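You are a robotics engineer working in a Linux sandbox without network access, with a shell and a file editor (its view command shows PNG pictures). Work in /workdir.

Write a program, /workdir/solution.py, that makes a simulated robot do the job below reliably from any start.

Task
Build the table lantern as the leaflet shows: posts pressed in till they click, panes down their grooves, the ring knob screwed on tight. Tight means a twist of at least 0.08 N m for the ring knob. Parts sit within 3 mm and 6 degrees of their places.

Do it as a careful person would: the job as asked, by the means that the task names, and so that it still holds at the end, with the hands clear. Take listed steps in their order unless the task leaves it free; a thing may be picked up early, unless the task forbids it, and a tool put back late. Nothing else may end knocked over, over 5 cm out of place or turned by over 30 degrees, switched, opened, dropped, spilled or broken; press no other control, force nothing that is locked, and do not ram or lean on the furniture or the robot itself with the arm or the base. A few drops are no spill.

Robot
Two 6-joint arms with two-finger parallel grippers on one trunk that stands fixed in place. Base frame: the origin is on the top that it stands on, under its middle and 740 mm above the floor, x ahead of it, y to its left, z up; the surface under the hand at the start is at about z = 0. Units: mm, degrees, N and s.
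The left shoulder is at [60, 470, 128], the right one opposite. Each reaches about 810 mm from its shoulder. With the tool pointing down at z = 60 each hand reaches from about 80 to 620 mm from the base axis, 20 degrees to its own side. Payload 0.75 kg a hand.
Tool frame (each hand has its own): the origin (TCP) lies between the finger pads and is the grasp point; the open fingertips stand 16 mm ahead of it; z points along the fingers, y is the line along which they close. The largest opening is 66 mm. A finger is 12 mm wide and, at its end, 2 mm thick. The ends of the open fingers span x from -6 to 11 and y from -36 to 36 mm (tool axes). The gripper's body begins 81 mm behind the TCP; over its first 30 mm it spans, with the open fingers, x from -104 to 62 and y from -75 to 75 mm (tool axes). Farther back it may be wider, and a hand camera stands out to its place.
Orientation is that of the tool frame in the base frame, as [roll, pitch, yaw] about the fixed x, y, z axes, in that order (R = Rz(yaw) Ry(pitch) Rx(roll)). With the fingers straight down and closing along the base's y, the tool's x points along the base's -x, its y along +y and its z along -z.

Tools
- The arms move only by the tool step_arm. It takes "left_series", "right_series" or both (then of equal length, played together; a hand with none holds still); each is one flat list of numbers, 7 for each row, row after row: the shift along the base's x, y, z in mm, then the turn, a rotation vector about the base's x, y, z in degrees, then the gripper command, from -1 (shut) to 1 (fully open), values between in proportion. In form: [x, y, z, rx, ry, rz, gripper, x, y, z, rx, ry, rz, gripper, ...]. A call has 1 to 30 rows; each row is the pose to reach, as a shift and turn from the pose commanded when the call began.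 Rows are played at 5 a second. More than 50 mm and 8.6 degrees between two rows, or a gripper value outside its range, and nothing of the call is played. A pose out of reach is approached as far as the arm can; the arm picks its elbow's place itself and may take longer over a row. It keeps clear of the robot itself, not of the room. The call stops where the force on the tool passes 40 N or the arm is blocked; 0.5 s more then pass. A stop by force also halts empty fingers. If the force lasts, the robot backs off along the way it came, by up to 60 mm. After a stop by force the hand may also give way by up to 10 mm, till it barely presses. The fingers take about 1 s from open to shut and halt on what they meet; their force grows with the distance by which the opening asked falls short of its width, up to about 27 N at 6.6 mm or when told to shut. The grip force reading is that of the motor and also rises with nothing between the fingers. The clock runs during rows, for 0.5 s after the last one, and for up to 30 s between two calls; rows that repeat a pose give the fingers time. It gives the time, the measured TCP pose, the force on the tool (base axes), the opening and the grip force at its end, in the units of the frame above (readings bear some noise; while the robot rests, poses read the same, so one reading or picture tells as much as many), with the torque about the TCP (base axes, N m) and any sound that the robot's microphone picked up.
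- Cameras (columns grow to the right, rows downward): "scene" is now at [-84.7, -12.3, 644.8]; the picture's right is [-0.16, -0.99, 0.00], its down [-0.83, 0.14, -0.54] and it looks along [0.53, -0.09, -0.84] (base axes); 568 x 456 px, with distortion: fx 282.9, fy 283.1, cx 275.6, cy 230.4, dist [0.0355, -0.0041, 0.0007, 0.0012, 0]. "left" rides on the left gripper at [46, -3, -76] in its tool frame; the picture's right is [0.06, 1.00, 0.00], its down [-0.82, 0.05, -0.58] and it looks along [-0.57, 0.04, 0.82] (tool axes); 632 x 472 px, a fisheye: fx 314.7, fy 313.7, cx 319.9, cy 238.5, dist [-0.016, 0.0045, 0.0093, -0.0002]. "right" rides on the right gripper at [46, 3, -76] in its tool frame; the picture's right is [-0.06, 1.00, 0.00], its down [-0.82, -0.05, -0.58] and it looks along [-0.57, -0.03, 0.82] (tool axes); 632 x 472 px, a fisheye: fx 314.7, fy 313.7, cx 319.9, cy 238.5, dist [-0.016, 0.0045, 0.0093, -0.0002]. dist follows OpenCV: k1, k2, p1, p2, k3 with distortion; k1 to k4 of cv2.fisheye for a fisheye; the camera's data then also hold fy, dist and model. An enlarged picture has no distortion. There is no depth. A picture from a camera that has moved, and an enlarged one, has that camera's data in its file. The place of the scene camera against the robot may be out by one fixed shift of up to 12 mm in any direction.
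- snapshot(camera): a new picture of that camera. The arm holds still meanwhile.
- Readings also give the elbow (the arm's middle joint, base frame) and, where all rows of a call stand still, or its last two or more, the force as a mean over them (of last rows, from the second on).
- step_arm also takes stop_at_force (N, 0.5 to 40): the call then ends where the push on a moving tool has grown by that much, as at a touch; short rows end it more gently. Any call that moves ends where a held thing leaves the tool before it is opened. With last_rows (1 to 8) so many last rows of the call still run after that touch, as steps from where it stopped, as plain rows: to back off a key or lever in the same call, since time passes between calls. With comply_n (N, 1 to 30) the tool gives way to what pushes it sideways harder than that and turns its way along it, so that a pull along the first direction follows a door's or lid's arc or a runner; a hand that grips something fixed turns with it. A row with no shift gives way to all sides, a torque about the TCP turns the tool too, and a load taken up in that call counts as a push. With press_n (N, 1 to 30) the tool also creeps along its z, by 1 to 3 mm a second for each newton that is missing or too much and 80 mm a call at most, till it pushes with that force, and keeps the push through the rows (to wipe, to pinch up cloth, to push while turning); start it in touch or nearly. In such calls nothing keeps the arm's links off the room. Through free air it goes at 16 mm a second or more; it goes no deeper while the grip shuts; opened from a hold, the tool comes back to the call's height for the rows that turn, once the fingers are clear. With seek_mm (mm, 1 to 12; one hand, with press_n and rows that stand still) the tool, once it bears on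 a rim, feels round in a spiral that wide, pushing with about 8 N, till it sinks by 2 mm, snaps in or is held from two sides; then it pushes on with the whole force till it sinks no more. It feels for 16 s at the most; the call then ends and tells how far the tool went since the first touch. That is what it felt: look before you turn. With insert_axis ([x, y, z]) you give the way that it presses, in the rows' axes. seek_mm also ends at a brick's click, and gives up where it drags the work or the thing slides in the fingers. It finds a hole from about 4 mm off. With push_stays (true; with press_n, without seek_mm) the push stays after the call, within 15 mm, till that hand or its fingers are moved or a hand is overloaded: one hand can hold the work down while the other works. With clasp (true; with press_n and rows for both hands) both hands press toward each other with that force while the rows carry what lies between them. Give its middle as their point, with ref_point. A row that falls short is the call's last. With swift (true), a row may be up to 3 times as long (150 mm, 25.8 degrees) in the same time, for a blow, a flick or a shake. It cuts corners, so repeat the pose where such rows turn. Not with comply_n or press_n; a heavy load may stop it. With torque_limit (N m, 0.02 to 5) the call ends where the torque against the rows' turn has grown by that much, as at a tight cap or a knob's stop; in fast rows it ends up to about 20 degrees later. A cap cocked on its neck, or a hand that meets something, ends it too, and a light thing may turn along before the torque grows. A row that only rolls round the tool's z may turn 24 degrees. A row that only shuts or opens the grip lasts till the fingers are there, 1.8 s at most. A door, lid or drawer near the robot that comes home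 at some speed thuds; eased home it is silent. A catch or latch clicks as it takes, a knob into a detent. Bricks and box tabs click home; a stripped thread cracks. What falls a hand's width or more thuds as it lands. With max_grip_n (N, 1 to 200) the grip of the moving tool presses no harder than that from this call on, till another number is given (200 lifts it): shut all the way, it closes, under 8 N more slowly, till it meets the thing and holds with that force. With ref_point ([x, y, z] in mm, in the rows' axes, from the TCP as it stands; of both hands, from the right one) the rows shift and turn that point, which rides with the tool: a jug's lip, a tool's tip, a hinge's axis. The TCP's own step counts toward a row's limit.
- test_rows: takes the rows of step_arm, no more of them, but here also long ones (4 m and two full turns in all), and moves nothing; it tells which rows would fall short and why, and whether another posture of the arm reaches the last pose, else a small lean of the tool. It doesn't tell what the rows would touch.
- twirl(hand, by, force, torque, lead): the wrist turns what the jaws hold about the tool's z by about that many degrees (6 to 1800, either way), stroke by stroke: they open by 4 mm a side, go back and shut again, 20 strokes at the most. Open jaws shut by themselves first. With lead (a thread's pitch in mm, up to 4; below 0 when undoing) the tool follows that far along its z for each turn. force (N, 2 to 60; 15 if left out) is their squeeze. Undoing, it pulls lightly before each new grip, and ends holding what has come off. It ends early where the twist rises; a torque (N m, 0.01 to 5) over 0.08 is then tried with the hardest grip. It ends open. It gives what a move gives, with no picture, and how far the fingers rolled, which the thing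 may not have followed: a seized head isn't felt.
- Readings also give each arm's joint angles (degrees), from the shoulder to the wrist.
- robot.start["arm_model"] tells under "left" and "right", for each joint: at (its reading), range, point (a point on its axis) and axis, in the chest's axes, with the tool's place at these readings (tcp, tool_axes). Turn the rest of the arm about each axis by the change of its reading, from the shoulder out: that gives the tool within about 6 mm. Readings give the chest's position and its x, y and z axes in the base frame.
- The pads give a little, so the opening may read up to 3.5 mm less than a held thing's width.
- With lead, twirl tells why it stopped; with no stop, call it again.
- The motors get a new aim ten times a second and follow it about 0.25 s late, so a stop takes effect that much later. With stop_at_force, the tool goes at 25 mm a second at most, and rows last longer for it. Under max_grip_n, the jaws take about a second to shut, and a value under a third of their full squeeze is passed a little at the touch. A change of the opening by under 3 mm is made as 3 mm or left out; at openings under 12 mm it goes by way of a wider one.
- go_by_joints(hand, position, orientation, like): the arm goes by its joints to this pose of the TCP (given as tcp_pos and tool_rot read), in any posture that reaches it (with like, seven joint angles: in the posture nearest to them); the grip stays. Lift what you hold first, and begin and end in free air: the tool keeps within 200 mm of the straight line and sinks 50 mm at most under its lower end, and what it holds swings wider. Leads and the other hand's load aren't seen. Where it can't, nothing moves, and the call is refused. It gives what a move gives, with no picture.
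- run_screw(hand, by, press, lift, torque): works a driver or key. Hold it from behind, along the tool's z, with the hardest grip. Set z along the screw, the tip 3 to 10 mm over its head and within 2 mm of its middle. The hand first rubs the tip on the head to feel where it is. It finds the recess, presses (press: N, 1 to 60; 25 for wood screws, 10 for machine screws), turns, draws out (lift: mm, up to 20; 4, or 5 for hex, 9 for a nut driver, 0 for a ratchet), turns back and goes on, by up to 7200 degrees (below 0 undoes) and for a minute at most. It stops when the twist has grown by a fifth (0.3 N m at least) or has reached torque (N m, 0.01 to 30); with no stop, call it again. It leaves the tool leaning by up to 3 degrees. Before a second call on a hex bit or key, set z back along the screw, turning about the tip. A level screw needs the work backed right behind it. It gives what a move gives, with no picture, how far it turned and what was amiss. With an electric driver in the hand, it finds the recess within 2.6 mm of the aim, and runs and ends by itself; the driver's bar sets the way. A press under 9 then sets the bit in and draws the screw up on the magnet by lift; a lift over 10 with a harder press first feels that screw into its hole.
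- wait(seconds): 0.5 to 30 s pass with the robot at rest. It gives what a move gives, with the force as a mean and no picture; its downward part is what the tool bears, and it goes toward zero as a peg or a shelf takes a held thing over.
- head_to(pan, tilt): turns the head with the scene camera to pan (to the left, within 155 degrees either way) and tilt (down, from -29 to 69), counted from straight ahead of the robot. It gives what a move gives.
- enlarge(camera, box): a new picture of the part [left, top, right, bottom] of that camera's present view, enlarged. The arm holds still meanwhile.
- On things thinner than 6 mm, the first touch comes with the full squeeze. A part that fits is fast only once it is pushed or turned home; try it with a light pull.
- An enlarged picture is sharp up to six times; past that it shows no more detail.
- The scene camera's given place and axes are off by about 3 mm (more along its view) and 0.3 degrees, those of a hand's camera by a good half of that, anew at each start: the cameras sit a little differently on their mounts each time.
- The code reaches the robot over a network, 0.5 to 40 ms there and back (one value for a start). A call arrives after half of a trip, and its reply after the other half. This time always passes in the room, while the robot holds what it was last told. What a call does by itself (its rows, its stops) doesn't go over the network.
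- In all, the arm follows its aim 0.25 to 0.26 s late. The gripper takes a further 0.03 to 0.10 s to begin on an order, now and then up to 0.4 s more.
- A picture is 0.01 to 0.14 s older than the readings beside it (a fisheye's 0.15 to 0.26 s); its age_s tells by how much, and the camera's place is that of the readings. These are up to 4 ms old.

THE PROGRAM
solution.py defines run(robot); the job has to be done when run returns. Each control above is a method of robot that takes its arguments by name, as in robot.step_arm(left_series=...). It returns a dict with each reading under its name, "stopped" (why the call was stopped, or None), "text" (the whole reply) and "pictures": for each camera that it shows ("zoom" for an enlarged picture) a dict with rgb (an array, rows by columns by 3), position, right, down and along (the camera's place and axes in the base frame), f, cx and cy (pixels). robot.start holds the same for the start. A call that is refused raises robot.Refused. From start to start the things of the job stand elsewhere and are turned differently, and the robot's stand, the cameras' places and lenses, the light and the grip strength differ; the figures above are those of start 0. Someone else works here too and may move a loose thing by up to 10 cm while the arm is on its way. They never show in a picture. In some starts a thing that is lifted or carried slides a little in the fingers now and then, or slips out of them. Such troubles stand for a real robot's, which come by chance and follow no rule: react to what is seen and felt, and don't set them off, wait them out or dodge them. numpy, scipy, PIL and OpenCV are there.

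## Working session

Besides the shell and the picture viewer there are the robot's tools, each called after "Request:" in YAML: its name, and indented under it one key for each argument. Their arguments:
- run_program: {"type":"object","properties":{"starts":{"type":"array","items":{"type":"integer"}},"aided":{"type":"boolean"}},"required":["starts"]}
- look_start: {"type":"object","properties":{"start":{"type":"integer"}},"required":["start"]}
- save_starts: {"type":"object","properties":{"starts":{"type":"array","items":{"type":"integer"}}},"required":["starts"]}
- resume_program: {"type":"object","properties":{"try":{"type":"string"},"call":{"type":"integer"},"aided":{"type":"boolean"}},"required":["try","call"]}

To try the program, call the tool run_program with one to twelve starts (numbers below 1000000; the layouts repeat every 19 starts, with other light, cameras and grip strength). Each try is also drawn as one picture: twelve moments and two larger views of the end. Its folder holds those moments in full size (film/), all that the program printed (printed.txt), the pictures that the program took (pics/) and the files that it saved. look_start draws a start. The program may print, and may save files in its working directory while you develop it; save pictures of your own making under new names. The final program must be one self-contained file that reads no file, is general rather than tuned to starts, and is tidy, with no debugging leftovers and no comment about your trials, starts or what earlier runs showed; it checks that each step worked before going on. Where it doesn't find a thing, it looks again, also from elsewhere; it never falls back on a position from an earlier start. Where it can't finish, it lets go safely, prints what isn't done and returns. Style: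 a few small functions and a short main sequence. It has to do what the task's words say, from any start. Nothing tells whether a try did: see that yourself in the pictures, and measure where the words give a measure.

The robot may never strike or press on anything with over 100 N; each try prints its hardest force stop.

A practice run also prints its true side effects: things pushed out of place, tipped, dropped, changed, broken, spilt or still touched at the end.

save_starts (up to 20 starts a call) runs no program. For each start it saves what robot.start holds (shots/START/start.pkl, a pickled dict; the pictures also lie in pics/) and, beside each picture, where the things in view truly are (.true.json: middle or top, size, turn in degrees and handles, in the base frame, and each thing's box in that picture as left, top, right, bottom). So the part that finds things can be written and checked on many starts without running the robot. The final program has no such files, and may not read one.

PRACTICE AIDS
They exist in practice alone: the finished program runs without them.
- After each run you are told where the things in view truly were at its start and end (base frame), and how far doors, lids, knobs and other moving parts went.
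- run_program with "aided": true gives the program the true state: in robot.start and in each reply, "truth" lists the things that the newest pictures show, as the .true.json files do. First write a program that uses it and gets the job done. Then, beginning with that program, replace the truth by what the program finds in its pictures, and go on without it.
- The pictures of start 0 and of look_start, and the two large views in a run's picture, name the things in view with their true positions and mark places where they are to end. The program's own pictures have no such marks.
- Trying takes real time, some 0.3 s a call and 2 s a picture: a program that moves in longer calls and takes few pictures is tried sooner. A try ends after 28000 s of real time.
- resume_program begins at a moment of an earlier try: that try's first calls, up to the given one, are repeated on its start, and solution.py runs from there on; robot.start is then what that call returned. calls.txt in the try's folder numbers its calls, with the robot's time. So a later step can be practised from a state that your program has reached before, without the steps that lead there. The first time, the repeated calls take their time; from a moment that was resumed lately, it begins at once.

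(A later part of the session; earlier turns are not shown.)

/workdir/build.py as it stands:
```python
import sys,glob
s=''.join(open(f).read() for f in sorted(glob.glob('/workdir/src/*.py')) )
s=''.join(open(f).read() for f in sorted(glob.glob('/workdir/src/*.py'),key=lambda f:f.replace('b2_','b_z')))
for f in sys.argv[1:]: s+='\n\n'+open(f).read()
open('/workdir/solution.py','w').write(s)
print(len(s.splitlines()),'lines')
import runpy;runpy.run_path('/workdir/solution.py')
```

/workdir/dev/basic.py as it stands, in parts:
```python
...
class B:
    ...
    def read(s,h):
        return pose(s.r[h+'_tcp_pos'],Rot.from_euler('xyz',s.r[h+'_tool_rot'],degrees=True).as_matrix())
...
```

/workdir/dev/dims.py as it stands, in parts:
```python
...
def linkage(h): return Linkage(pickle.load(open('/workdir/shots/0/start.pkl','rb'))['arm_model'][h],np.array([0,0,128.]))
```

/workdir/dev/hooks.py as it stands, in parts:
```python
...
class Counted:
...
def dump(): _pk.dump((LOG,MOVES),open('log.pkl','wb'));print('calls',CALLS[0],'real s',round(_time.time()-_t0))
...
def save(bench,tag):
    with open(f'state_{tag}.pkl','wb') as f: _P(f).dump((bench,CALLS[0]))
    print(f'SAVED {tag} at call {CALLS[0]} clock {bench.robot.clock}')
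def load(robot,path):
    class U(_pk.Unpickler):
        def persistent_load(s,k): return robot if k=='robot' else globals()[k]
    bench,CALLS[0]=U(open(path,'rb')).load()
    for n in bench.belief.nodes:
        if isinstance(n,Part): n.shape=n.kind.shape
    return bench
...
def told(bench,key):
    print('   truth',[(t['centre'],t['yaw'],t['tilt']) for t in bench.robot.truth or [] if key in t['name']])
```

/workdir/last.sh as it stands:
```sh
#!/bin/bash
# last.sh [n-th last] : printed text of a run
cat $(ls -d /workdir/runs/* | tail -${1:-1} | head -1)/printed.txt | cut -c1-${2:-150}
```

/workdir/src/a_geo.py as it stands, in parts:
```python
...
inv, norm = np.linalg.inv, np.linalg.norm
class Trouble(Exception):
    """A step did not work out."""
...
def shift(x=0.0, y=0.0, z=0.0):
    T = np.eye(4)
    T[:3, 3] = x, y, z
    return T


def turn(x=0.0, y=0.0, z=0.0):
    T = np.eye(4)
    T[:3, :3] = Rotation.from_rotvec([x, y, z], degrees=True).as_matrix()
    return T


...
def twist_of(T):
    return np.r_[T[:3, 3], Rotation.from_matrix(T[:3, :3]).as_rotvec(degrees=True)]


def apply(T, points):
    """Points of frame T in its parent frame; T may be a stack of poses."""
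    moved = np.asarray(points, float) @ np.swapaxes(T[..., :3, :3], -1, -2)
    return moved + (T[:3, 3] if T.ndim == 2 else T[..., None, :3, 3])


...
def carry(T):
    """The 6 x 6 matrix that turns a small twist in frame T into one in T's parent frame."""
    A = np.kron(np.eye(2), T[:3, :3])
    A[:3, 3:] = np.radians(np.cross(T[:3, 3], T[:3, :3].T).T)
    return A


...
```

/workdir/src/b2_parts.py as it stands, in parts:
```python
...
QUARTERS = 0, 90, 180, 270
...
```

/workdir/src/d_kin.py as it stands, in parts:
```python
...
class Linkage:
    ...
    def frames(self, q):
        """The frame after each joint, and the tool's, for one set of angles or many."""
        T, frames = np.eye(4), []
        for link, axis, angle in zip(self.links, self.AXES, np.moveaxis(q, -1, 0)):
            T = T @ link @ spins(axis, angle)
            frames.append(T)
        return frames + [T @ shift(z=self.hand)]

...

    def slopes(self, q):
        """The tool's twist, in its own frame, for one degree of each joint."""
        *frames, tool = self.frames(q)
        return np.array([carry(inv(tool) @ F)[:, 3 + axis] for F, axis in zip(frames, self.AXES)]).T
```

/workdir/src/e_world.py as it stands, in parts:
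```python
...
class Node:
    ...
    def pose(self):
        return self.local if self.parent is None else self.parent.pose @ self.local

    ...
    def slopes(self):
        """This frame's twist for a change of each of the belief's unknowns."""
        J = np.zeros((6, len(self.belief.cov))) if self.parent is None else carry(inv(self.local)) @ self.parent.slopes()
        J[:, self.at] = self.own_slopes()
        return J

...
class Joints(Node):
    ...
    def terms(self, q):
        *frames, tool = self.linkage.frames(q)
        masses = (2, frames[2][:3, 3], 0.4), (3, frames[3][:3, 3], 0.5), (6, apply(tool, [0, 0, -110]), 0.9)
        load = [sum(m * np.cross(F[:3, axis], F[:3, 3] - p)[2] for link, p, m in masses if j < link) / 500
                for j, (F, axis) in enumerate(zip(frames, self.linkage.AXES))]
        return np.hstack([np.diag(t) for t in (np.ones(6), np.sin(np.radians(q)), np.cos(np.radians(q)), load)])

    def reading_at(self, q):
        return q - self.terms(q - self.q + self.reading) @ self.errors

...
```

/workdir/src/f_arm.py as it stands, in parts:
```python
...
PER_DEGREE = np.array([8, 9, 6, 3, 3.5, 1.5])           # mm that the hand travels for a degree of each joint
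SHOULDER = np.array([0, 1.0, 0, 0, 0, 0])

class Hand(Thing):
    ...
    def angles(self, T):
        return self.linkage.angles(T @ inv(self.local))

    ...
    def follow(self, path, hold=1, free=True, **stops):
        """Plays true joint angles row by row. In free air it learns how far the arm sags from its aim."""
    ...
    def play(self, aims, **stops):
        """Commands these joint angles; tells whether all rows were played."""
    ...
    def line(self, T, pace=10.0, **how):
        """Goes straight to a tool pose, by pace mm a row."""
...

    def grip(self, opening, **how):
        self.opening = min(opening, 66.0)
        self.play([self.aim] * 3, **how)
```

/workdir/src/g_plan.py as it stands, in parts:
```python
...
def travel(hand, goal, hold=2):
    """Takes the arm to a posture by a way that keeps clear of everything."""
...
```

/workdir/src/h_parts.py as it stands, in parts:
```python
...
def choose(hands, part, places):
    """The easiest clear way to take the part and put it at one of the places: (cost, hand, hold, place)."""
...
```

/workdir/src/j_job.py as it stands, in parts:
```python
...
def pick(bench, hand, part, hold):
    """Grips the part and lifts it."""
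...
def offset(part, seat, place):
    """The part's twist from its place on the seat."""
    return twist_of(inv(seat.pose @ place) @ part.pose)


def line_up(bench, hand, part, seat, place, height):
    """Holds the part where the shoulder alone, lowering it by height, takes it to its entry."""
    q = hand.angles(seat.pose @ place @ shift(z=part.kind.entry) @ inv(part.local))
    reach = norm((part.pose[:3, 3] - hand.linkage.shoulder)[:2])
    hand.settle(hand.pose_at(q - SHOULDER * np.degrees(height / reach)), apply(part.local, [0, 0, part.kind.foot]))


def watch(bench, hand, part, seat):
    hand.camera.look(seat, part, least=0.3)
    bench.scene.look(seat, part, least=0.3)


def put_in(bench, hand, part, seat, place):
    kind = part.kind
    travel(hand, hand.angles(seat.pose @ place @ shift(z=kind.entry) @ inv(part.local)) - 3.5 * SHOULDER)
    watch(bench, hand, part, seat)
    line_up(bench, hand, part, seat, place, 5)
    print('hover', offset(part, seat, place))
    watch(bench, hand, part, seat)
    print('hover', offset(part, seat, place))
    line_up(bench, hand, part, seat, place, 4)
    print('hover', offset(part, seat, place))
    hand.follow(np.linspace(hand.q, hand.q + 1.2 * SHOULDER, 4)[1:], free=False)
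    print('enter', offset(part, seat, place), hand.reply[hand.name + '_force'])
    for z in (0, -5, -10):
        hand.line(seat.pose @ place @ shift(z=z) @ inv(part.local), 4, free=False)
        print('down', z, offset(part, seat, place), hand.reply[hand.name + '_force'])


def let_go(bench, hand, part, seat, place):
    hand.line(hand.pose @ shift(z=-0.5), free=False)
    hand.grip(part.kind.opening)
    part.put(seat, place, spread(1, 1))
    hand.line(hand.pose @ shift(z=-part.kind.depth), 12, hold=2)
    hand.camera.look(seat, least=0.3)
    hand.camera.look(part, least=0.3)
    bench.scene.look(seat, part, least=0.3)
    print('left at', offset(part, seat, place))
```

View /workdir/start0/pics/000_scene.png

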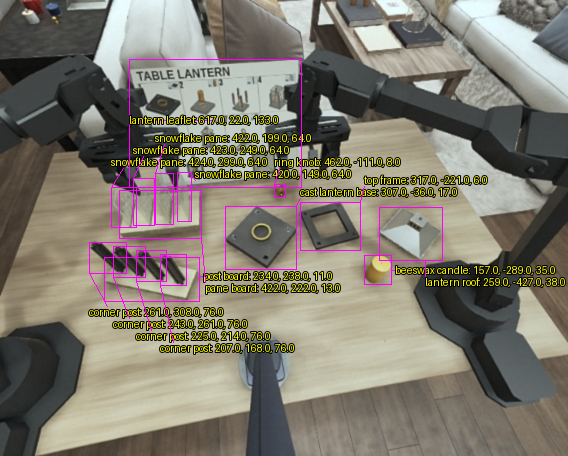

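```bash
cd /workdir && ./last.sh 1 170; ls runs/014_start3 pics shots | head -70; cat dev/lay.py
```

```text
  [000 c3] left>left 0.79 n162 d[-0.3 -1.   0.8  0.1  0.1 -0. ] chi1 sd[0.2 0.2 0.7 0.2 0.2 0.2]
  [001 c6] right>right 0.86 n169 d[ 0.5 -1.9 -0.5  0.3 -0.2  0.1] chi3 sd[0.2 0.2 0.7 0.2 0.2 0.2]
  [002 c7] scene>base 0.80 n650 d[ 5.6 -4.7  0.2 -0.2 -0.1  0.3] chi1 sd[0.9 0.7 2.4 0.3 0.3 0.4]
  [003 c8] scene>top frame 0.84 n740 d[-2.2  0.2 -1.2  0.2  0.1  0.4] chi1 sd[0.5 0.5 1.5 0.2 0.3 0.3]
  [004 c9] scene>roof 0.87 n777 d[ 1.3  0.6 -0.3  0.1 -0.3 -0.3] chi1 sd[0.8 0.6 1.2 0.2 0.2 0.3]
  [005 c10] scene>candle 0.92 n203 d[-1.9  0.9 -3.2  0.3  0.5 -2.3] chi15 sd[0.7 0.4 1.1 0.2 0.2 1.9]
  [006 c11] scene>post board 0.74 n978 d[-0.4  0.7 -0.2  0.  -0.   0.4] chi0 sd[0.9 0.4 1.4 0.1 0.2 0.2]
  [007 c12] scene>pane board 0.68 n1659 d[-0.2 -0.  -0.5 -0.1  0.3 -0.1] chi7 sd[0.7 0.9 1.2 0.1 0.1 0.3]
  [008 c13] scene>ring knob 0.86 n223 d[-0.4  0.2 -0.1 -0.   0.  -0.2] chi0 sd[0.4 1.2 1.9 0.4 0.6 1.3]
  [009 c15] left>pane board 0.71 n795 d[-23.4  12.8   1.2   2.    4.6   2.5] chi23 sd[0.5 0.6 1.3 0.5 0.4 0.4]
  [010 c17] left>pane board 0.67 n1663 d[0.7 1.4 0.1 1.1 1.1 0.4] chi9 sd[0.3 0.5 0.6 0.4 0.2 0.2]
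  [011 c20] right>roof 0.81 n771 d[-17.7   6.8   2.1   1.7   2.4   0.8] chi6 sd[0.3 0.3 1.1 0.4 0.4 0.2]
  [012 c22] right>roof 0.85 n878 d[-1.1  0.  -0.6  0.5  0.3  0.1] chi2 sd[0.2 0.2 0.6 0.3 0.3 0.2]
SAVED survey at call 23 clock 39.3
== candle 2.9579382785343804 0.3 [  -0.9   -5.4   60.2 -132.7 -111.3  -11.6]
  [013 c25] right>candle 0.95 n132 d[ 2.8 -2.7  1.  -0.6 -0.1  0.1] chi4 sd[0.3 0.1 0.3 0.1 0.2 1.7]
  [014 c27] right>candle 0.95 n102 d[-0.3 -0.  -0.6  0.1  0.2  0.9] chi2 sd[0.3 0.2 0.2 0.1 0.2 1.5]
  [015 c30] right>candle 0.96 n173 d[ 0.5 -0.1 -0.9 -0.  -0.   1.4] chi3 sd[0.1 0.1 0.1 0.1 0.1 1.4]
gap 38.5 hold error [ 0.7  0.4  0.  -0.   0.  -0.3]
  [016 c33] right>candle 0.92 n168 d[ 0.1 -0.2  0.3 -0.1  0.   1. ] chi0 sd[0.2 0.2 0.2 0.2 0.2 2.6]
  [017 c34] scene>candle 0.91 n71 d[-0.3 -0.   1.6  0.1  0.1 -0.1] chi3 sd[0.7 0.4 1.2 0.3 0.3 2.5]
held [ 0.7  0.2  0.3 -0.2  0.1  0.1] 38.5
  [018 c36] right>base 0.77 n502 d[-0.   1.4 -0.   0.3 -0.4  0.2] chi2 sd[0.2 0.2 0.6 0.3 0.3 0.2]
  [019 c36] right>candle 0.90 n145 d[ 0.1  0.2  0.1  0.1 -0.1  0.3] chi1 sd[0.2 0.1 0.2 0.1 0.2 2.3]
  [020 c37] scene>base 0.78 n705 d[-0.6  0.4  1.3  0.   0.  -0. ] chi2 sd[0.4 0.3 0.8 0.1 0.1 0.2]
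  [021 c37] scene>candle 0.81 n120 d[ 0.4 -0.8  0.6 -0.6  0.3 -0.3] chi8 sd[0.2 0.4 1.  0.3 0.2 2.3]
hover [ 0.4 -0.2 15.5 -0.3 -0.1  0.2]
  [022 c44] right>base 0.80 n574 d[ 0.1  0.7  0.1  0.  -0.2  0. ] chi2 sd[0.2 0.2 0.4 0.2 0.2 0.1]
  [023 c44] right>candle 0.88 n142 d[ 0.1 -0.   0.2 -0.  -0.1 -0.7] chi1 sd[0.2 0.1 0.1 0.1 0.2 2.1]
  [024 c45] scene>base 0.77 n686 d[-0.6  0.3  1.2  0.   0.1  0. ] chi3 sd[0.3 0.3 0.8 0.1 0.1 0.2]
  [025 c45] scene>candle 0.80 n128 d[-0.1 -0.9 -0.1 -0.5  0.1 -0.3] chi9 sd[0.2 0.4 0.8 0.2 0.2 2.1]
hover [-0.1 -0.6 15.6 -0.3  0.   0.2]
hover [ 1.  -0.7 15.8 -0.4 -0.3  0.2]
enter [ 0.4  1.3  9.8  0.2  0.2 -0.1] [-0.6, -0.2, 0.6]
down 0 [-1.   0.3 -0.7  0.2  0.  -0. ] [0.5, 2.8, 2.4]
down -5 [-0.8  0.3 -0.7 -0.1 -0.4 -0.1] [0.5, 3.6, 9.5]
down -10 [-0.6  0.2 -0.8 -0.  -0.4 -0.1] [0.1, -4.1, 11.9]
  [026 c55] right>base 0.79 n728 d[ 0.1 -0.4 -0.   0.2 -0.7 -0.1] chi8 sd[0.2 0.2 0.4 0.2 0.2 0.2]
  [027 c56] right>candle 0.90 n96 d[-0.2  1.  -0.6  0.7 -0.2 -0.2] chi2 sd[0.7 0.7 0.2 0.6 0.6 1. ]
  [028 c57] scene>base 0.78 n843 d[-0.2  0.1  0.4 -0.  -0.2  0. ] chi3 sd[0.3 0.2 0.7 0.1 0.1 0.1]
  [029 c57] scene>candle 0.97 n92 d[-0.6  0.3 -0.  -0.2  0.3 -0.2] chi2 sd[0.5 0.8 0.8 0.6 0.5 1. ]
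left at [-0.5  0.2 -0.8 -0.1  0.  -0. ]
   truth [([211.0, 25.0, 59.0], 99.0, 0)]
SAVED candle at call 58 clock 81.5
== post 2.5701368052520235 0.1 [   4.5    0.    90.6   -0.  -175.    -0. ]
  [030 c60] left>post board 0.79 n929 d[ 2.3  2.  -0.5  0.4  0.   0.6] chi3 sd[0.5 0.3 0.8 0.2 0.2 0.2]
  [031 c61] left>post 0.88 n533 d[ 0.   0.1  0.1 -0.   0.1  0.1] chi0 sd[0.3 0.1 0.5 0.1 0.2 0.3]
  [032 c63] left>post 0.86 n362 d[ 0.7 -0.1 -0.8 -0.1  0.1  0. ] chi3 sd[0.3 0.1 0.4 0.1 0.1 0.2]
  [033 c66] left>post 0.88 n346 d[-0.1 -0.6  0.1  0.1 -0.1 -0.1] chi1 sd[0.3 0.1 0.3 0.1 0.2 0.3]
gap 15.3 hold error [-0.2 -0.2  1.3  0.1  0.1  0.2]
  [034 c69] left>post 0.83 n327 d[ 0.3  0.2  0.5  0.1 -0.2  0.1] chi1 sd[0.4 0.2 0.3 0.1 0.2 0.7]
  [035 c70] scene>post 0.00 n0 d[ 0. -0.  0.  0. -0. -0.] chi0 sd[1.1 0.8 1.2 0.3 0.4 0.8]
held [-0.2 -0.3  1.7  0.2  0.2  0.3] 15.3
  [036 c72] left>base 0.82 n619 d[-0.3 -1.8  3.5 -0.3  0.3  0.3] chi2 sd[0.3 0.2 0.7 0.3 0.3 0.2]
  [037 c72] left>post 0.80 n320 d[-0.1 -0.   0.2 -0.  -0.  -0.1] chi0 sd[0.3 0.2 0.3 0.1 0.2 0.5]
  [038 c73] scene>base 0.78 n710 d[-0.2  0.2  0.7 -0.  -0.1  0. ] chi2 sd[0.3 0.2 0.6 0.1 0.1 0.1]
  [039 c73] scene>post 0.77 n157 d[-0.2  0.1  0.2 -0.1 -0.2  0.1] chi0 sd[0.3 0.4 1.  0.3 0.3 0.5]
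hover [ 1.9 -1.4 20.  -0.4 -0.8  0.1]
  [040 c80] left>base 0.82 n572 d[ 0.2 -0.1  0.2  0.1  0.2  0. ] chi1 sd[0.2 0.1 0.5 0.2 0.3 0.1]
  [041 c80] left>post 0.83 n326 d[-0.1 -0.   0.1 -0.  -0.  -0. ] chi0 sd[0.2 0.1 0.2 0.1 0.1 0.4]
  [042 c81] scene>base 0.77 n711 d[-0.2  0.2  0.6 -0.  -0.1  0. ] chi1 sd[0.2 0.2 0.6 0.1 0.1 0.1]
  [043 c81] scene>post 0.86 n169 d[ 0.2 -0.1  0.  -0.1 -0.1 -0.1] chi0 sd[0.3 0.4 0.9 0.3 0.2 0.4]
hover [ 1.8 -1.6 19.8 -0.3 -0.8  0. ]
hover [ 0.7  0.1 16.6  0.  -0.8  0.1]
enter [-0.5  0.3  8.4 -0.   0.3  0.3] [-1.0, -0.1, 0.0]
down 0 [-0.  -0.2  0.2 -0.   0.   0.1] [-0.3, -0.3, 5.0]
down -5 [ 1.8 -0.4 -0.1 -0.1 -0.5  0. ] [0.6, 0.4, 10.4]
down -10 [ 4.4 -1.  -0.3 -0.3 -1.3  0. ] [0.8, 0.5, 13.2]
SAVED post at call 90 clock 118.5
   ~~ ['heard: snap']
down -15 [ 4.6 -0.5 -1.3 -0.3 -1.4 -0.2] [-0.1, 2.7, 18.9] [0.23, -0.06, 0.08]
down -20 [ 4.3 -1.1 -1.6 -0.6 -1.8 -0.3] [-1.8, 7.1, 25.5] [0.32, 0.09, 0.07]
down -25 [ 4.9 -1.3 -2.  -0.7 -2.1 -0.2] [-3.1, 9.6, 25.6] [0.33, 0.04, -0.01]
down -30 [ 6.8 -1.  -7.5 -0.6 -2.4 -0.1] [-1.4, 7.3, 25.9] [0.35, 0.07, -0.01]
down -35 [  7.7  -1.  -13.3  -0.6  -2.6  -0.1] [-0.4, 5.0, 24.4] [0.24, 0.09, 0.0]
down -40 [  8.9  -1.2 -24.4  -0.7  -2.5   0.1] [0.7, 0.6, 17.8] [0.17, -0.01, 0.0]
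  [044 c100] left>base 0.82 n1092 d[ 0.1 -0.2 -0.2  0.   0.1  0. ] chi0 sd[0.2 0.2 0.5 0.1 0.1 0.1]
  [045 c101] left>post 0.85 n364 d[-0.1  0.  -0.7  0.   0.1 -0.6] chi1 sd[0.2 0.1 0.4 0.1 0.1 0.4]
  [046 c102] scene>base 0.78 n1040 d[-0.2  0.1  0.4 -0.  -0.1 -0. ] chi1 sd[0.2 0.2 0.6 0.1 0.1 0.1]
  [047 c102] scene>post 0.81 n266 d[ 0.1  0.  -0.1  0.1 -0.1 -0.2] chi0 sd[0.3 0.3 0.7 0.2 0.2 0.4]
left at [-0.1  0.  -0.5  0.   0.1 -0.5]
   truth [([219.0, 96.0, 79.0], -51.0, 0), ([168.0, 267.0, 76.0], -124.0, 0), ([140.0, 225.0, 76.0], -124.0, 0), ([113.0, 183.0, 76.0], -124.0, 0), ([154.0, 246.0, 11.0],
calls 102 real s 234
pics:

runs/014_start3:
calls.txt
film
film.png
fits
log.pkl
pics
printed.txt
solution.py
state_candle.pkl
state_post.pkl
state_survey.pkl

shots:
0
1
10
11
12
13
14
15
16
17
18
2
3
4
5
6
7
8
9
import json,numpy as np,cv2
ims=[]
for s in range(19):
    th=json.load(open(f'/workdir/shots/{s}/pics/000_scene.true.json'))['things']
    im=np.full((290,420,3),255,np.uint8);P=lambda x,y:(int(210-y*0.35),int(260-x*0.35))
    for y in(470,-470): cv2.circle(im,P(60,y),int(105*.35),(0,0,0),1);cv2.circle(im,P(60,y),int(490*.35),(200,200,255),1)
    cv2.circle(im,P(0,0),int(45*.35),(0,0,0),1)
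    for t in th:
        a=np.radians(t['yaw']);R=np.array([[np.cos(a),-np.sin(a)],[np.sin(a),np.cos(a)]])
        c=(np.array([[1,1],[-1,1],[-1,-1],[1,-1]])*np.array(t['size'][:2])/2)@R.T+t['centre'][:2]
        col={'cast lantern base':(0,0,255),'ring knob':(255,0,255),'beeswax candle':(0,180,255),'top frame':(255,0,0),'lantern roof':(0,150,0)}.get(t['name'],(90,90,90))
        cv2.polylines(im,[np.array([P(*p) for p in c])],True,col,1,cv2.LINE_AA)
    cv2.putText(im,f'{s} n={len(th)}',(5,15),0,.5,(0,0,0));im[-1]=0;im[:,-1]=0;ims.append(im)
ims.append(ims[0]*0)
cv2.imwrite('/tmp/m.png',np.vstack([np.hstack(ims[i:i+4]) for i in range(0,20,4)]))
```

```bash
cd /workdir && python3 - <<'E'
import re
s=open('src/f_arm.py').read()
s=s.replace("SHOULDER = np","STIFFNESS = np.array([3.8, 3.8, 3.2, 1.7, 1.7, 1.7])    # N m for each degree that a joint is short of its aim\nSHOULDER = np")
s=s.replace('''    def grip(self''','''    def press(self, newtons, point):
        """Bears down on this point of the tool frame for a moment; gives what was heard."""
        J = carry(shift(*-apply(self.pose, point)) @ self.pose) @ self.linkage.slopes(self.q)
        aim, lean = self.aim, -np.degrees(J[2] * newtons / 1000) / STIFFNESS
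        self.play([aim + share * lean for share in (0.3, 0.6, 0.8, 0.9, 1, 1, 1, 1, 0.6, 0.3, 0)])
        return self.reply['text'].partition('heard:')[2]

    def grip(self''')
open('src/f_arm.py','w').write(s)
s=open('src/j_job.py').read()
i=s.index('def put_in');j=s.index('def let_go')
s=s[:i]+'''def lower(hand, mm):
    """By the shoulder alone, so that the other joints stay where they stick."""
    reach = norm((hand.pose[:3, 3] - hand.linkage.shoulder)[:2])
    hand.follow(np.linspace(hand.q, hand.q + np.degrees(mm / reach) * SHOULDER, int(abs(mm) / 3) + 2)[1:], free=mm < 0)


def put_in(bench, hand, part, seat, place):
    kind = part.kind
    travel(hand, hand.angles(seat.pose @ place @ shift(z=kind.entry) @ inv(part.local)) - 3 * SHOULDER)
    watch(bench, hand, part, seat)
    for attempt in range(4):
        line_up(bench, hand, part, seat, place, 5)
        print('hover', offset(part, seat, place))
        watch(bench, hand, part, seat)
        line_up(bench, hand, part, seat, place, 4)
        print('hover', offset(part, seat, place))
        lower(hand, offset(part, seat, place)[2] - kind.entry + 7)
        print('enter', offset(part, seat, place), hand.reply[hand.name + '_force'])
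        if offset(part, seat, place)[2] < kind.entry - 3.5:
            break
        lower(hand, -14)
    else:
        raise Trouble('no entry')
    for z in [z for z in (108, 80, 40) if z < kind.entry] + [-2]:
        hand.line(seat.pose @ place @ shift(z=z) @ inv(part.local), 4, free=False)
        print('down', z, offset(part, seat, place), hand.reply[hand.name + '_force'], hand.reply[hand.name + '_ft_torque'])
        if offset(part, seat, place)[2] > z + 6:
            raise Trouble('stuck')


'''+s[j:]
open('src/j_job.py','w').write(s)
E
cat > dev/x5.py <<'E'
def job(b,hand,part,place):
    t0=_time.time();places=np.array([b.base.pose@place@turn(z=a) for a in part.kind.turns])
    cost,hand,hold,pl=choose([hand],part,places);print('==',part.name,cost,round(_time.time()-t0,1),twist_of(hold) if hand else '');pl=inv(b.base.pose)@pl
    pick(b,hand,part,hold);save(b,'held%d'%CALLS[0]);put_in(b,hand,part,b.base,pl);return pl
def click(b,h,p,pl):
    for f in (10,14,18,22,26):
        s=h.press(f,apply(p.local,[0,0,0]));print('press',f,s,offset(p,b.base,pl))
        if s:break
def run(robot):
    robot=Counted(robot);b=load(robot,'/workdir/runs/014_start3/state_post.pkl');h=b.left
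    try:
        p=b.posts[0];pl=min((shift(50,50,24)@turn(z=a) for a in QUARTERS),key=lambda T:norm(offset(p,b.base,T)))
        h.line(b.base.pose@pl@shift(z=-2)@inv(p.local),3,free=False);print(offset(p,b.base,pl))
        click(b,h,p,pl);let_go(b,h,p,b.base,pl)
        for p,(x,y) in zip(b.posts[1:],((50,-50),(-50,50),(-50,-50))):
            pl=job(b,h,p,shift(x,y,24));click(b,h,p,pl);let_go(b,h,p,b.base,pl)
        told(b,'post');save(b,'posts')
        p=b.panes[0];pl=job(b,h,p,shift(0,50,24));let_go(b,h,p,b.base,pl);told(b,'pane');save(b,'pane1')
    finally: dump()
E
python3 build.py dev/hooks.py dev/x5.py; sed -n 85,95p runs/014_start3/calls.txt | cut -c1-120
```

```text
1130 lines
85 112.4 s step_arm
86 113.3 s step_arm
87 114.7 s step_arm
88 116.0 s step_arm
89 117.1 s step_arm
90 118.5 s step_arm
91 120.2 s step_arm
92 122.3 s step_arm
93 124.6 s step_arm
94 127.4 s step_arm
95 130.1 s step_arm
```

Request:
resume_program:
  try: "014_start3"
  call: 90
  aided: true

```text
start 3: the program crashed; ended at 194 s after 66 calls; force stops 0; side effects: ln post1 is still touched; picture: runs/015_start3/film.png
truly, at the start (base frame, mm): cast lantern base middle [212.0, 26.0, 17.0], turned 39.0 degrees; snowflake pane middle [383.0, 376.0, 64.0], turned -9.0 degrees; snowflake pane middle [375.0, 326.0, 64.0], turned -9.0 degrees; snowflake pane middle [367.0, 277.0, 64.0], turned -9.0 degrees; snowflake pane middle [359.0, 228.0, 64.0], turned -9.0 degrees; beeswax candle middle [195.0, -303.0, 35.0], turned 161.0 degrees; top frame middle [139.0, -179.0, 6.0], turned -176.0 degrees; lantern roof middle [375.0, -184.0, 38.0], turned -60.0 degrees; corner post middle [196.0, 308.0, 76.0], turned -124.0 degrees; corner post middle [168.0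, 266.0, 76.0], turned -124.0 degrees; corner post middle [141.0, 225.0, 76.0], turned -124.0 degrees; corner post middle [113.0, 183.0, 76.0], turned -124.0 degrees; ring knob middle [392.0, -331.0, 8.0], turned 67.0 degrees; pane board middle [371.0, 300.0, 13.0], turned -99.0 degrees; lantern leaflet middle [581.0, 10.0, 133.0], turned -89.0 degrees; post board middle [154.0, 246.0, 11.0], turned -124.0 degrees
truly, at the end (base frame, mm): cast lantern base middle [212.0, 26.0, 17.0], turned 39.0 degrees; snowflake pane middle [383.0, 376.0, 64.0], turned -9.0 degrees; snowflake pane middle [375.0, 326.0, 64.0], turned -9.0 degrees; snowflake pane middle [367.0, 277.0, 64.0], turned -9.0 degrees; snowflake pane middle [359.0, 228.0, 64.0], turned -9.0 degrees; beeswax candle middle [211.0, 25.0, 59.0], turned 99.0 degrees; top frame middle [139.0, -179.0, 6.0], turned -176.0 degrees; lantern roof middle [375.0, -184.0, 38.0], turned -60.0 degrees; corner post middle [219.0, 96.0, 79.0], turned -51.0 degrees; corner post middle [281.0, 21.0, 97.0], turned -51.0 degrees; corner post middle [140.0, 225.0, 76.0], turned -123.0 degrees; corner post middle [113.0, 183.0, 76.0], turned -123.0 degrees; ring knob middle [392.0, -331.0, 8.0], turned 67.0 degrees; post board middle [154.0, 246.0, 11.0], turned -123.0 degrees; lantern leaflet middle [581.0, 10.0, 133.0], turned -89.0 degrees; pane board middle [371.0, 300.0, 13.0], turned -99.0 degrees
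 0.5 0.1 0.1 0.1]
  [017 c117] scene>post 0.78 n137 d[ 0.   0.1 -0.1 -0.   0.   0. ] chi0 sd[0.3 0.3 0.7 0.2 0.2 0.6]
hover [ 1.   0.1 16.8 -0.1 -0.6 -0.3]
enter [ 0.8 -0.2 11.1 -0.1  0.  -0.2] [-2.3, 4.3, 4.7]
hover [ 1.8 -1.7 18.1 -0.3 -0.9 -0.2]
  [018 c126] left>base 0.78 n585 d[-0.4  0.3  0.   0.1  0.  -0. ] chi1 sd[0.2 0.2 0.3 0.1 0.1 0.2]
  [019 c126] left>post 0.88 n315 d[-0.3 -0.1 -0.1 -0.1  0.2 -0. ] chi1 sd[0.2 0.1 0.2 0.1 0.2 0.5]
  [020 c127] scene>base 0.80 n812 d[ 0.   0.   0.3 -0.  -0.1  0. ] chi1 sd[0.2 0.2 0.5 0.1 0.1 0.1]
  [021 c127] scene>post 0.82 n140 d[-0.3  0.2 -0.   0.   0.2  0.1] chi1 sd[0.3 0.3 0.7 0.2 0.2 0.5]
hover [ 0.7 -0.2 18.  -0.2 -0.7 -0.2]
enter [-0.5  0.5 10.7  0.1  0.   0.1] [0.2, 1.2, 0.9]
hover [-0.1 -0.3 15.  -0.2 -0.1 -0.2]
  [022 c137] left>base 0.79 n599 d[ 0.5  0.1  0.2  0.1 -0.1  0. ] chi1 sd[0.2 0.2 0.3 0.1 0.1 0.2]
  [023 c137] left>post 0.87 n306 d[ 0.2 -0.2 -0.1 -0.1 -0.1 -0.1] chi3 sd[0.2 0.1 0.2 0.1 0.2 0.5]
  [024 c138] scene>base 0.80 n812 d[-0.   0.   0.2 -0.  -0.1  0. ] chi0 sd[0.2 0.2 0.5 0.1 0.1 0.1]
  [025 c138] scene>post 0.81 n141 d[ 0.   0.2  0.2 -0.  -0.1 -0.1] chi1 sd[0.3 0.3 0.6 0.2 0.2 0.5]
hover [ 0.9 -0.3 16.9 -0.  -0.4  0. ]
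enter [-0.7  0.3 11.1  0.2  0.4  0.1] [-0.6, 3.2, 0.8]
hover [ 0.4 -0.1 17.8 -0.1 -0.5  0.2]
  [026 c152] left>base 0.80 n606 d[-1.1  1.   0.3  0.2  0.2  0.1] chi5 sd[0.2 0.2 0.4 0.2 0.1 0.2]
  [027 c152] left>post 0.89 n309 d[ 0.2 -0.2 -0.1 -0.2 -0.1 -0.1] chi4 sd[0.2 0.1 0.2 0.1 0.1 0.4]
  [028 c153] scene>base 0.80 n814 d[-0.   0.   0.3 -0.  -0.1 -0. ] chi1 sd[0.2 0.2 0.5 0.1 0.1 0.1]
  [029 c153] scene>post 0.81 n138 d[-0.  -0.  -0.2 -0.1 -0.1 -0.1] chi1 sd[0.3 0.3 0.6 0.2 0.2 0.5]
hover [ 0.4 -0.3 17.6 -0.3 -0.5 -0.2]
enter [ 0.6  0.7 10.7 -0.1 -0.1 -0.2] [0.0, -0.2, 1.8]
calls 156 real s 299
Traceback (most recent call last):
  File "solution.py", line 1127, in run
    pl=job(b,h,p,shift(x,y,24));click(b,h,p,pl);let_go(b,h,p,b.base,pl)
  File "solution.py", line 1115, in job
    pick(b,hand,part,hold);save(b,'held%d'%CALLS[0]);put_in(b,hand,part,b.base,pl);return pl
                                                     ~~~~~~^^^^^^^^^^^^^^^^^^^^^^^
  File "solution.py", line 1008, in put_in
    raise Trouble('no entry')
<run_path>.Trouble: no entry
```

```bash
cd /workdir && ./last.sh 1 150 | head -32; python3 - <<'E'
import pickle,numpy as np
np.set_printoptions(precision=2,suppress=True,linewidth=200)
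L,M=pickle.load(open('runs/015_start3/log.pkl','rb'))
for m in M:
    if 108<m['call']<142: print(m['call'],'aim-read',m['aim']-m['reading'],'read',m['reading'],m['force'])
E
```

```text
[ 3.6 -0.6  0.1 -0.2 -0.9 -0.4]
press 10  [ 3.3 -0.5 -0.3 -0.1 -0.6 -0.4]
   ~~ ['heard: snap']
press 14  snap [ 1.5 -0.  -1.4 -0.  -0.2 -0.4]
  [000 c97] left>base 0.82 n1095 d[-0.1 -0.7 -0.  -0.   0.2 -0. ] chi1 sd[0.2 0.2 0.5 0.1 0.1 0.1]
  [001 c98] left>post 0.87 n337 d[-0.1  0.  -0.8  0.   0.1 -0.6] chi1 sd[0.2 0.1 0.5 0.1 0.1 0.3]
  [002 c99] scene>base 0.78 n1044 d[-0.1  0.1  0.4 -0.  -0.1  0. ] chi1 sd[0.2 0.2 0.6 0.1 0.1 0.1]
  [003 c99] scene>post 0.86 n267 d[ 0.1  0.1 -0.2  0.1 -0.1 -0.1] chi0 sd[0.3 0.3 0.7 0.2 0.2 0.4]
left at [-0.1  0.1 -0.5  0.   0.1 -0.6]
== post 2.3779243655369147 0.2 [  2.6   0.   91.3   0.  175.    0. ]
  [004 c101] left>post board 0.82 n914 d[ 0.1  1.  -0.1  0.3  0.1  0.3] chi1 sd[0.6 0.3 0.8 0.2 0.2 0.2]
  [005 c102] left>post 0.86 n527 d[ 0.2  0.2  0.3  0.1 -0.1  0.2] chi1 sd[0.5 0.1 0.6 0.1 0.2 0.4]
  [006 c104] left>post 0.90 n385 d[ 0.  -0.5 -0.3 -0.1 -0.  -0.3] chi1 sd[0.4 0.1 0.5 0.1 0.2 0.4]
  [007 c107] left>post 0.88 n368 d[ 0.5  0.1  0.1  0.  -0.  -0.1] chi0 sd[0.5 0.1 0.3 0.1 0.3 0.4]
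gap 15.3 hold error [ 0.4 -0.6  1.4  0.3 -0.1  0. ]
  [008 c110] left>post 0.85 n368 d[ 0.3 -0.3  0.2  0.  -0.2 -0. ] chi0 sd[0.5 0.2 0.3 0.1 0.3 0.9]
  [009 c111] scene>post 0.84 n23 d[-0.2 -0.5  0.3 -0.3 -0.2 -0.6] chi2 sd[0.7 0.3 1.  0.2 0.4 0.9]
held [ 0.4 -0.2  1.5  0.3  0.  -0.2] 15.3
SAVED held111 at call 111 clock 145.5
  [010 c113] left>base 0.76 n588 d[-0.3 -0.4  0.5  0.2  0.1  0.1] chi1 sd[0.3 0.3 0.5 0.2 0.2 0.3]
  [011 c113] left>post 0.87 n306 d[-0.  -0.  -0.1 -0.  -0.   0. ] chi0 sd[0.4 0.2 0.3 0.1 0.2 0.7]
  [012 c114] scene>base 0.79 n794 d[-0.   0.   0.3 -0.  -0.1  0. ] chi1 sd[0.2 0.2 0.6 0.1 0.1 0.1]
  [013 c114] scene>post 0.83 n135 d[-0.   0.2  0.2 -0.   0.  -0. ] chi0 sd[0.3 0.3 0.8 0.2 0.3 0.7]
hover [ 0.9  0.1 16.8 -0.1 -0.6 -0.3]
  [014 c116] left>base 0.79 n590 d[-0.   0.2  0.   0.1  0.   0. ] chi0 sd[0.2 0.2 0.4 0.2 0.1 0.2]
  [015 c116] left>post 0.87 n307 d[ 0.  -0.1 -0.1 -0.   0.   0. ] chi0 sd[0.3 0.2 0.2 0.1 0.2 0.6]
  [016 c117] scene>base 0.79 n809 d[-0.   0.   0.3 -0.  -0.1 -0. ] chi1 sd[0.2 0.2 0.5 0.1 0.1 0.1]
  [017 c117] scene>post 0.78 n137 d[ 0.   0.1 -0.1 -0.   0.   0. ] chi0 sd[0.3 0.3 0.7 0.2 0.2 0.6]
hover [ 1.   0.1 16.8 -0.1 -0.6 -0.3]
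enter [ 0.8 -0.2 11.1 -0.1  0.  -0.2] [-2.3, 4.3, 4.7]
hover [ 1.8 -1.7 18.1 -0.3 -0.9 -0.2]
  [018 c126] left>base 0.78 n585 d[-0.4  0.3  0.   0.1  0.  -0. ] chi1 sd[0.2 0.2 0.3 0.1 0.1 0.2]
109 aim-read [-0.38 -1.1  -0.88  0.34  0.   -0.57] read [-61.17 -22.88 128.21  -0.59  72.31  62.29] [-1.2, 0.4, -2.6]
112 aim-read [-0.11 -0.35 -1.04 -0.06 -0.11 -0.06] read [-66.36  24.98  70.11   5.52  76.6  -18.09] [-1.6, 3.3, -1.0]
115 aim-read [ 0.28 -0.29 -1.27  0.04  0.14  0.1 ] read [-66.03  27.34  70.02   5.34  76.35 -17.26] [-1.8, 3.5, -1.6]
118 aim-read [ 0.24  0.06 -0.9   0.18 -0.02  0.07] read [-66.    28.21  69.65   5.2   76.51 -17.23] [-2.3, 4.3, 4.7]
119 aim-read [ 0.23 -2.28 -0.65 -0.01 -0.11  0.07] read [-65.99  27.78  69.4    5.39  76.6  -17.23] [0.3, -0.7, -2.7]
120 aim-read [ 0.24 -1.85 -0.72 -0.08  0.04 -0.04] read [-65.99  27.34  69.47   5.29  76.79 -17.81] [0.6, -1.2, -0.5]
121 aim-read [ 0.26 -1.69 -0.77  0.01  0.22  0.4 ] read [-66.02  27.19  69.52   5.14  76.77 -17.41] [1.0, -4.0, -0.5]
122 aim-read [-0.27 -0.9  -0.25  0.27  0.01  0.22] read [-66.01  27.19  69.77   5.36  76.98 -17.22] [1.2, -1.8, 0.0]
123 aim-read [-0.18 -0.88 -0.49  0.04 -0.17 -0.35] read [-66.1   27.18  70.02   5.17  76.72 -17.31] [-0.5, -0.1, -1.3]
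124 aim-read [-0.17 -0.93 -0.48  0.01 -0.48 -0.07] read [-66.11  27.22  70.     5.71  76.75 -17.83] [0.1, 0.4, -0.3]
125 aim-read [-0.14 -0.91 -0.49  0.   -0.12  0.25] read [-66.14  27.2   70.01   5.21  76.16 -17.4 ] [0.5, -0.5, -0.2]
128 aim-read [-0.17 -0.91 -0.5   0.29  0.14 -0.48] read [-66.11  27.2   70.02   5.32  76.42 -17.39] [0.2, 0.0, 0.1]
129 aim-read [-0.13 -0.36 -0.62  0.14  0.25 -0.12] read [-66.15  27.97  70.14   5.48  76.31 -17.75] [0.2, 1.2, 0.9]
130 aim-read [-0.11 -1.85 -0.57  0.1  -0.12 -0.05] read [-66.17  26.44  70.1    5.51  76.68 -17.83] [0.7, -2.4, -2.0]
131 aim-read [ 0.28 -0.08 -1.59  0.2   0.24  0.34] read [-66.14  26.45  70.1    5.11  76.32 -17.72] [-2.2, 3.3, -1.2]
132 aim-read [ 0.27 -0.22 -1.26 -0.11 -0.2   0.37] read [-66.13  27.23  69.52   5.87  76.99 -17.74] [-1.4, 3.0, -1.8]
133 aim-read [ 0.29 -0.24 -0.27 -0.11 -0.22  0.48] read [-66.15  27.35  69.7    5.19  76.48 -17.74] [-0.2, -0.9, 0.0]
134 aim-read [ 0.26 -0.48 -0.28  0.06 -0.24  0.45] read [-66.12  27.59  69.71   5.5   76.99 -17.71] [-0.7, 1.0, -0.8]
135 aim-read [ 0.29 -0.57 -0.33 -0.02 -0.34  0.03] read [-66.15  27.68  69.76   5.17  76.52 -17.29] [-0.4, 0.5, 0.1]
136 aim-read [ 0.23 -1.4  -0.38  0.36 -0.11 -0.42] read [-66.08  27.67  69.8    5.2   76.69 -17.31] [-1.0, -0.2, -1.3]
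139 aim-read [ 0.2  -1.48 -0.45  0.31 -0.42 -0.53] read [-66.04  27.7   68.82   5.4   77.08 -17.33] [-1.3, 2.8, -1.8]
140 aim-read [-0.33 -1.62 -0.4   0.24  0.09 -0.49] read [-66.03  27.71  70.37   5.46  76.05 -17.5 ] [1.2, -3.9, -0.3]
141 aim-read [-0.32 -1.71 -1.22  0.01  0.02 -0.47] read [-66.09  27.67  69.71   5.69  76.91 -17.52] [0.4, 1.0, -1.4]
```

```bash
cd /workdir && cat dev/plot.py | head -30; python3 - <<'E'
import pickle,numpy as np,sys,runpy
sys.path.insert(0,'dev')
np.set_printoptions(precision=2,suppress=True,linewidth=200)
M=pickle.load(open('runs/014_start3/log.pkl','rb'))[1];M=[m for m in M if m['call']<=88]+pickle.load(open('runs/015_start3/log.pkl','rb'))[1]
for h in('left','right'):
  m=[x for x in M if x['h']==h]
  for j in range(6):
    out={1:[],-1:[]}
    for a,b in zip(m,m[1:]):
        d=b['reading'][j]-a['reading'][j]
        if abs(d)>0.3 and abs(b['force'][2])<4 and np.sign(b['slack'][j])==np.sign(d): out[int(np.sign(d))].append((round(b['reading'][1]),round(b['aim'][j]-b['reading'][j],2)))
    for s in(1,-1):
        o=np.array(out[s]);print(h,j,s,len(o),'mean %.2f sd %.2f'%(o[:,1].mean(),o[:,1].std()), ' '.join('%d:%.1f'%tuple(x) for x in sorted(out[s])) if j in(1,2) else '')
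E
```

```text
import numpy as np,cv2
def plot(xy,title='',size=300,lim=None,line=False):
    im=np.full((size,size,3),255,np.uint8);A=np.vstack([np.c_[x,y] for x,y in xy]);lo,hi=(A.min(0),A.max(0)) if lim is None else map(np.array,lim)
    P=lambda x,y:np.c_[20+(np.array(x)-lo[0])/(hi[0]-lo[0]+1e-9)*(size-30),size-20-(np.array(y)-lo[1])/(hi[1]-lo[1]+1e-9)*(size-40)].astype(int)
    cv2.line(im,*P([lo[0],hi[0]],[0,0]).tolist(),(200,200,200))
    for (x,y),c in zip(xy,[(255,0,0),(0,0,255),(0,150,0),(0,0,0),(200,0,200),(0,180,180)]):
        p=P(x,y)
        if line: cv2.polylines(im,[p],False,c)
        for a in p: cv2.circle(im,a.tolist(),2,c,-1)
    cv2.putText(im,f'{title} x{lo[0]:.1f}..{hi[0]:.1f} y{lo[1]:.2f}..{hi[1]:.2f}',(2,12),0,.4,0);im[-1]=0;im[:,-1]=0;return im
left 0 1 7 mean 0.45 sd 0.42 
left 0 -1 6 mean -0.32 sd 0.27 
left 1 1 17 mean -0.27 sd 0.25 -29:-0.1 -25:-0.2 -25:-0.0 -22:-0.0 -21:0.0 -21:0.1 -20:-0.2 -4:-0.7 14:-0.7 16:-0.7 17:-0.6 25:-0.3 27:-0.3 27:-0.2 28:-0.4 28:-0.3 28:-0.0
left 1 -1 12 mean -1.50 sd 0.55 -35:-0.7 -29:-0.8 -24:-0.8 -23:-1.1 -5:-1.1 15:-1.6 16:-1.6 26:-1.9 27:-2.3 27:-2.0 27:-1.9 28:-2.3
left 2 1 12 mean -0.01 sd 0.19 -29:0.0 -29:0.1 -25:0.1 -22:-0.0 -21:-0.1 -21:0.2 -20:0.2 -5:-0.1 -4:0.3 15:-0.2 27:-0.1 28:-0.4
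left 2 -1 11 mean -0.89 sd 0.35 -35:-0.3 -25:-0.9 -24:-1.0 -23:-0.9 14:-0.7 15:-0.6 16:-1.5 25:-1.0 27:-1.3 28:-1.2 28:-0.5
left 3 1 11 mean -0.02 sd 0.27 
left 3 -1 11 mean -0.06 sd 0.17 
left 4 1 15 mean -0.01 sd 0.24 
left 4 -1 17 mean -0.18 sd 0.14 
left 5 1 14 mean 0.28 sd 0.30 
left 5 -1 11 mean -0.23 sd 0.27 
right 0 1 5 mean 0.46 sd 0.14 
right 0 -1 4 mean -0.33 sd 0.28 
right 1 1 7 mean -0.44 sd 0.34 -17:0.0 -14:-0.0 -10:-0.3 10:-0.6 35:-0.9 37:-0.9 38:-0.4
right 1 -1 4 mean -0.75 sd 0.55 -37:-0.5 -37:-0.1 -15:-0.9 9:-1.5
right 2 1 7 mean 0.03 sd 0.35 -37:0.4 -17:-0.6 -10:0.0 -10:0.2 9:-0.3 37:0.1 38:0.4
right 2 -1 7 mean -0.74 sd 0.47 -37:-0.9 -15:-0.8 -14:-1.5 10:-0.2 35:-0.8 37:-1.0 37:0.0
right 3 1 4 mean 0.08 sd 0.06 
right 3 -1 3 mean 0.00 sd 0.08 
right 4 1 7 mean -0.13 sd 0.37 
right 4 -1 7 mean -0.08 sd 0.29 
right 5 1 5 mean 0.53 sd 0.15 
right 5 -1 7 mean -0.10 sd 0.27 
```

```bash
cd /workdir && python3 - <<'E'
s=open('src/d_kin.py').read()
s=s.replace('''    def slopes(self, q):''','''    def loads(self, q):
        """A measure of the arm's own weight on each joint."""
        *frames, tool = self.frames(q)
        masses = (2, frames[2][:3, 3], 0.4), (3, frames[3][:3, 3], 0.5), (6, apply(tool, [0, 0, -110]), 0.9)
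        return np.array([sum(m * np.cross(F[:3, axis], F[:3, 3] - p)[2] for link, p, m in masses if j < link) / 500
                         for j, (F, axis) in enumerate(zip(frames, self.AXES))])

    def slopes(self, q):''')
open('src/d_kin.py','w').write(s)
s=open('src/e_world.py').read()
i=s.index('        *frames, tool = self.linkage.frames(q)');j=s.index('    def reading_at')
s=s[:i]+'''        terms = np.ones(6), np.sin(np.radians(q)), np.cos(np.radians(q)), self.linkage.loads(q)
        return np.hstack([np.diag(t) for t in terms])

'''+s[j:]
open('src/e_world.py','w').write(s)
E
python3 build.py; python3 - <<'E'
import pickle,numpy as np,sys,runpy
G=runpy.run_path('/workdir/solution.py')
np.set_printoptions(precision=2,suppress=True,linewidth=200)
st=pickle.load(open('/workdir/shots/3/start.pkl','rb'))
M=pickle.load(open('/workdir/runs/014_start3/log.pkl','rb'))[1];M=[m for m in M if m['call']<=88]+pickle.load(open('/workdir/runs/015_start3/log.pkl','rb'))[1]
for j in range(6):
  A=[];y=[]
  for h in('left','right'):
    K=G['Linkage'](st['arm_model'][h],np.array([0,0,128.]))
    m=[x for x in M if x['h']==h]
    for a,b in zip(m,m[1:]):
        d=b['reading'][j]-a['reading'][j]
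        if abs(d)>0.4 and abs(b['force'][2])<4 and np.sign(b['slack'][j])==np.sign(d):
            L=K.loads(b['reading']);s=np.sign(d);l=L[j] if j else L[1]
            A.append([L[j],s,s*abs(l)] if j==1 else [L[j] if j in(2,) else 1,s]);y.append(b['aim'][j]-b['reading'][j])
  A=np.array(A);c=np.linalg.lstsq(A,y,rcond=None)[0];print(j,len(y),c,np.std(A@c-y).round(2),A.min(0),A.max(0))
E
```

```text
1028 lines
0 17 [0.1  0.46] 0.3 [ 1. -1.] [1. 1.]
1 38 [-0.82  0.17  0.38] 0.21 [ 0.13 -1.   -1.54] [1.66 1.   1.66]
2 35 [-0.53  0.43] 0.34 [ 0.61 -1.  ] [0.86 1.  ]
3 22 [-0.04  0.03] 0.23 [ 1. -1.] [1. 1.]
4 42 [-0.1   0.05] 0.25 [ 1. -1.] [1. 1.]
5 35 [0.09 0.26] 0.29 [ 1. -1.] [1. 1.]
```

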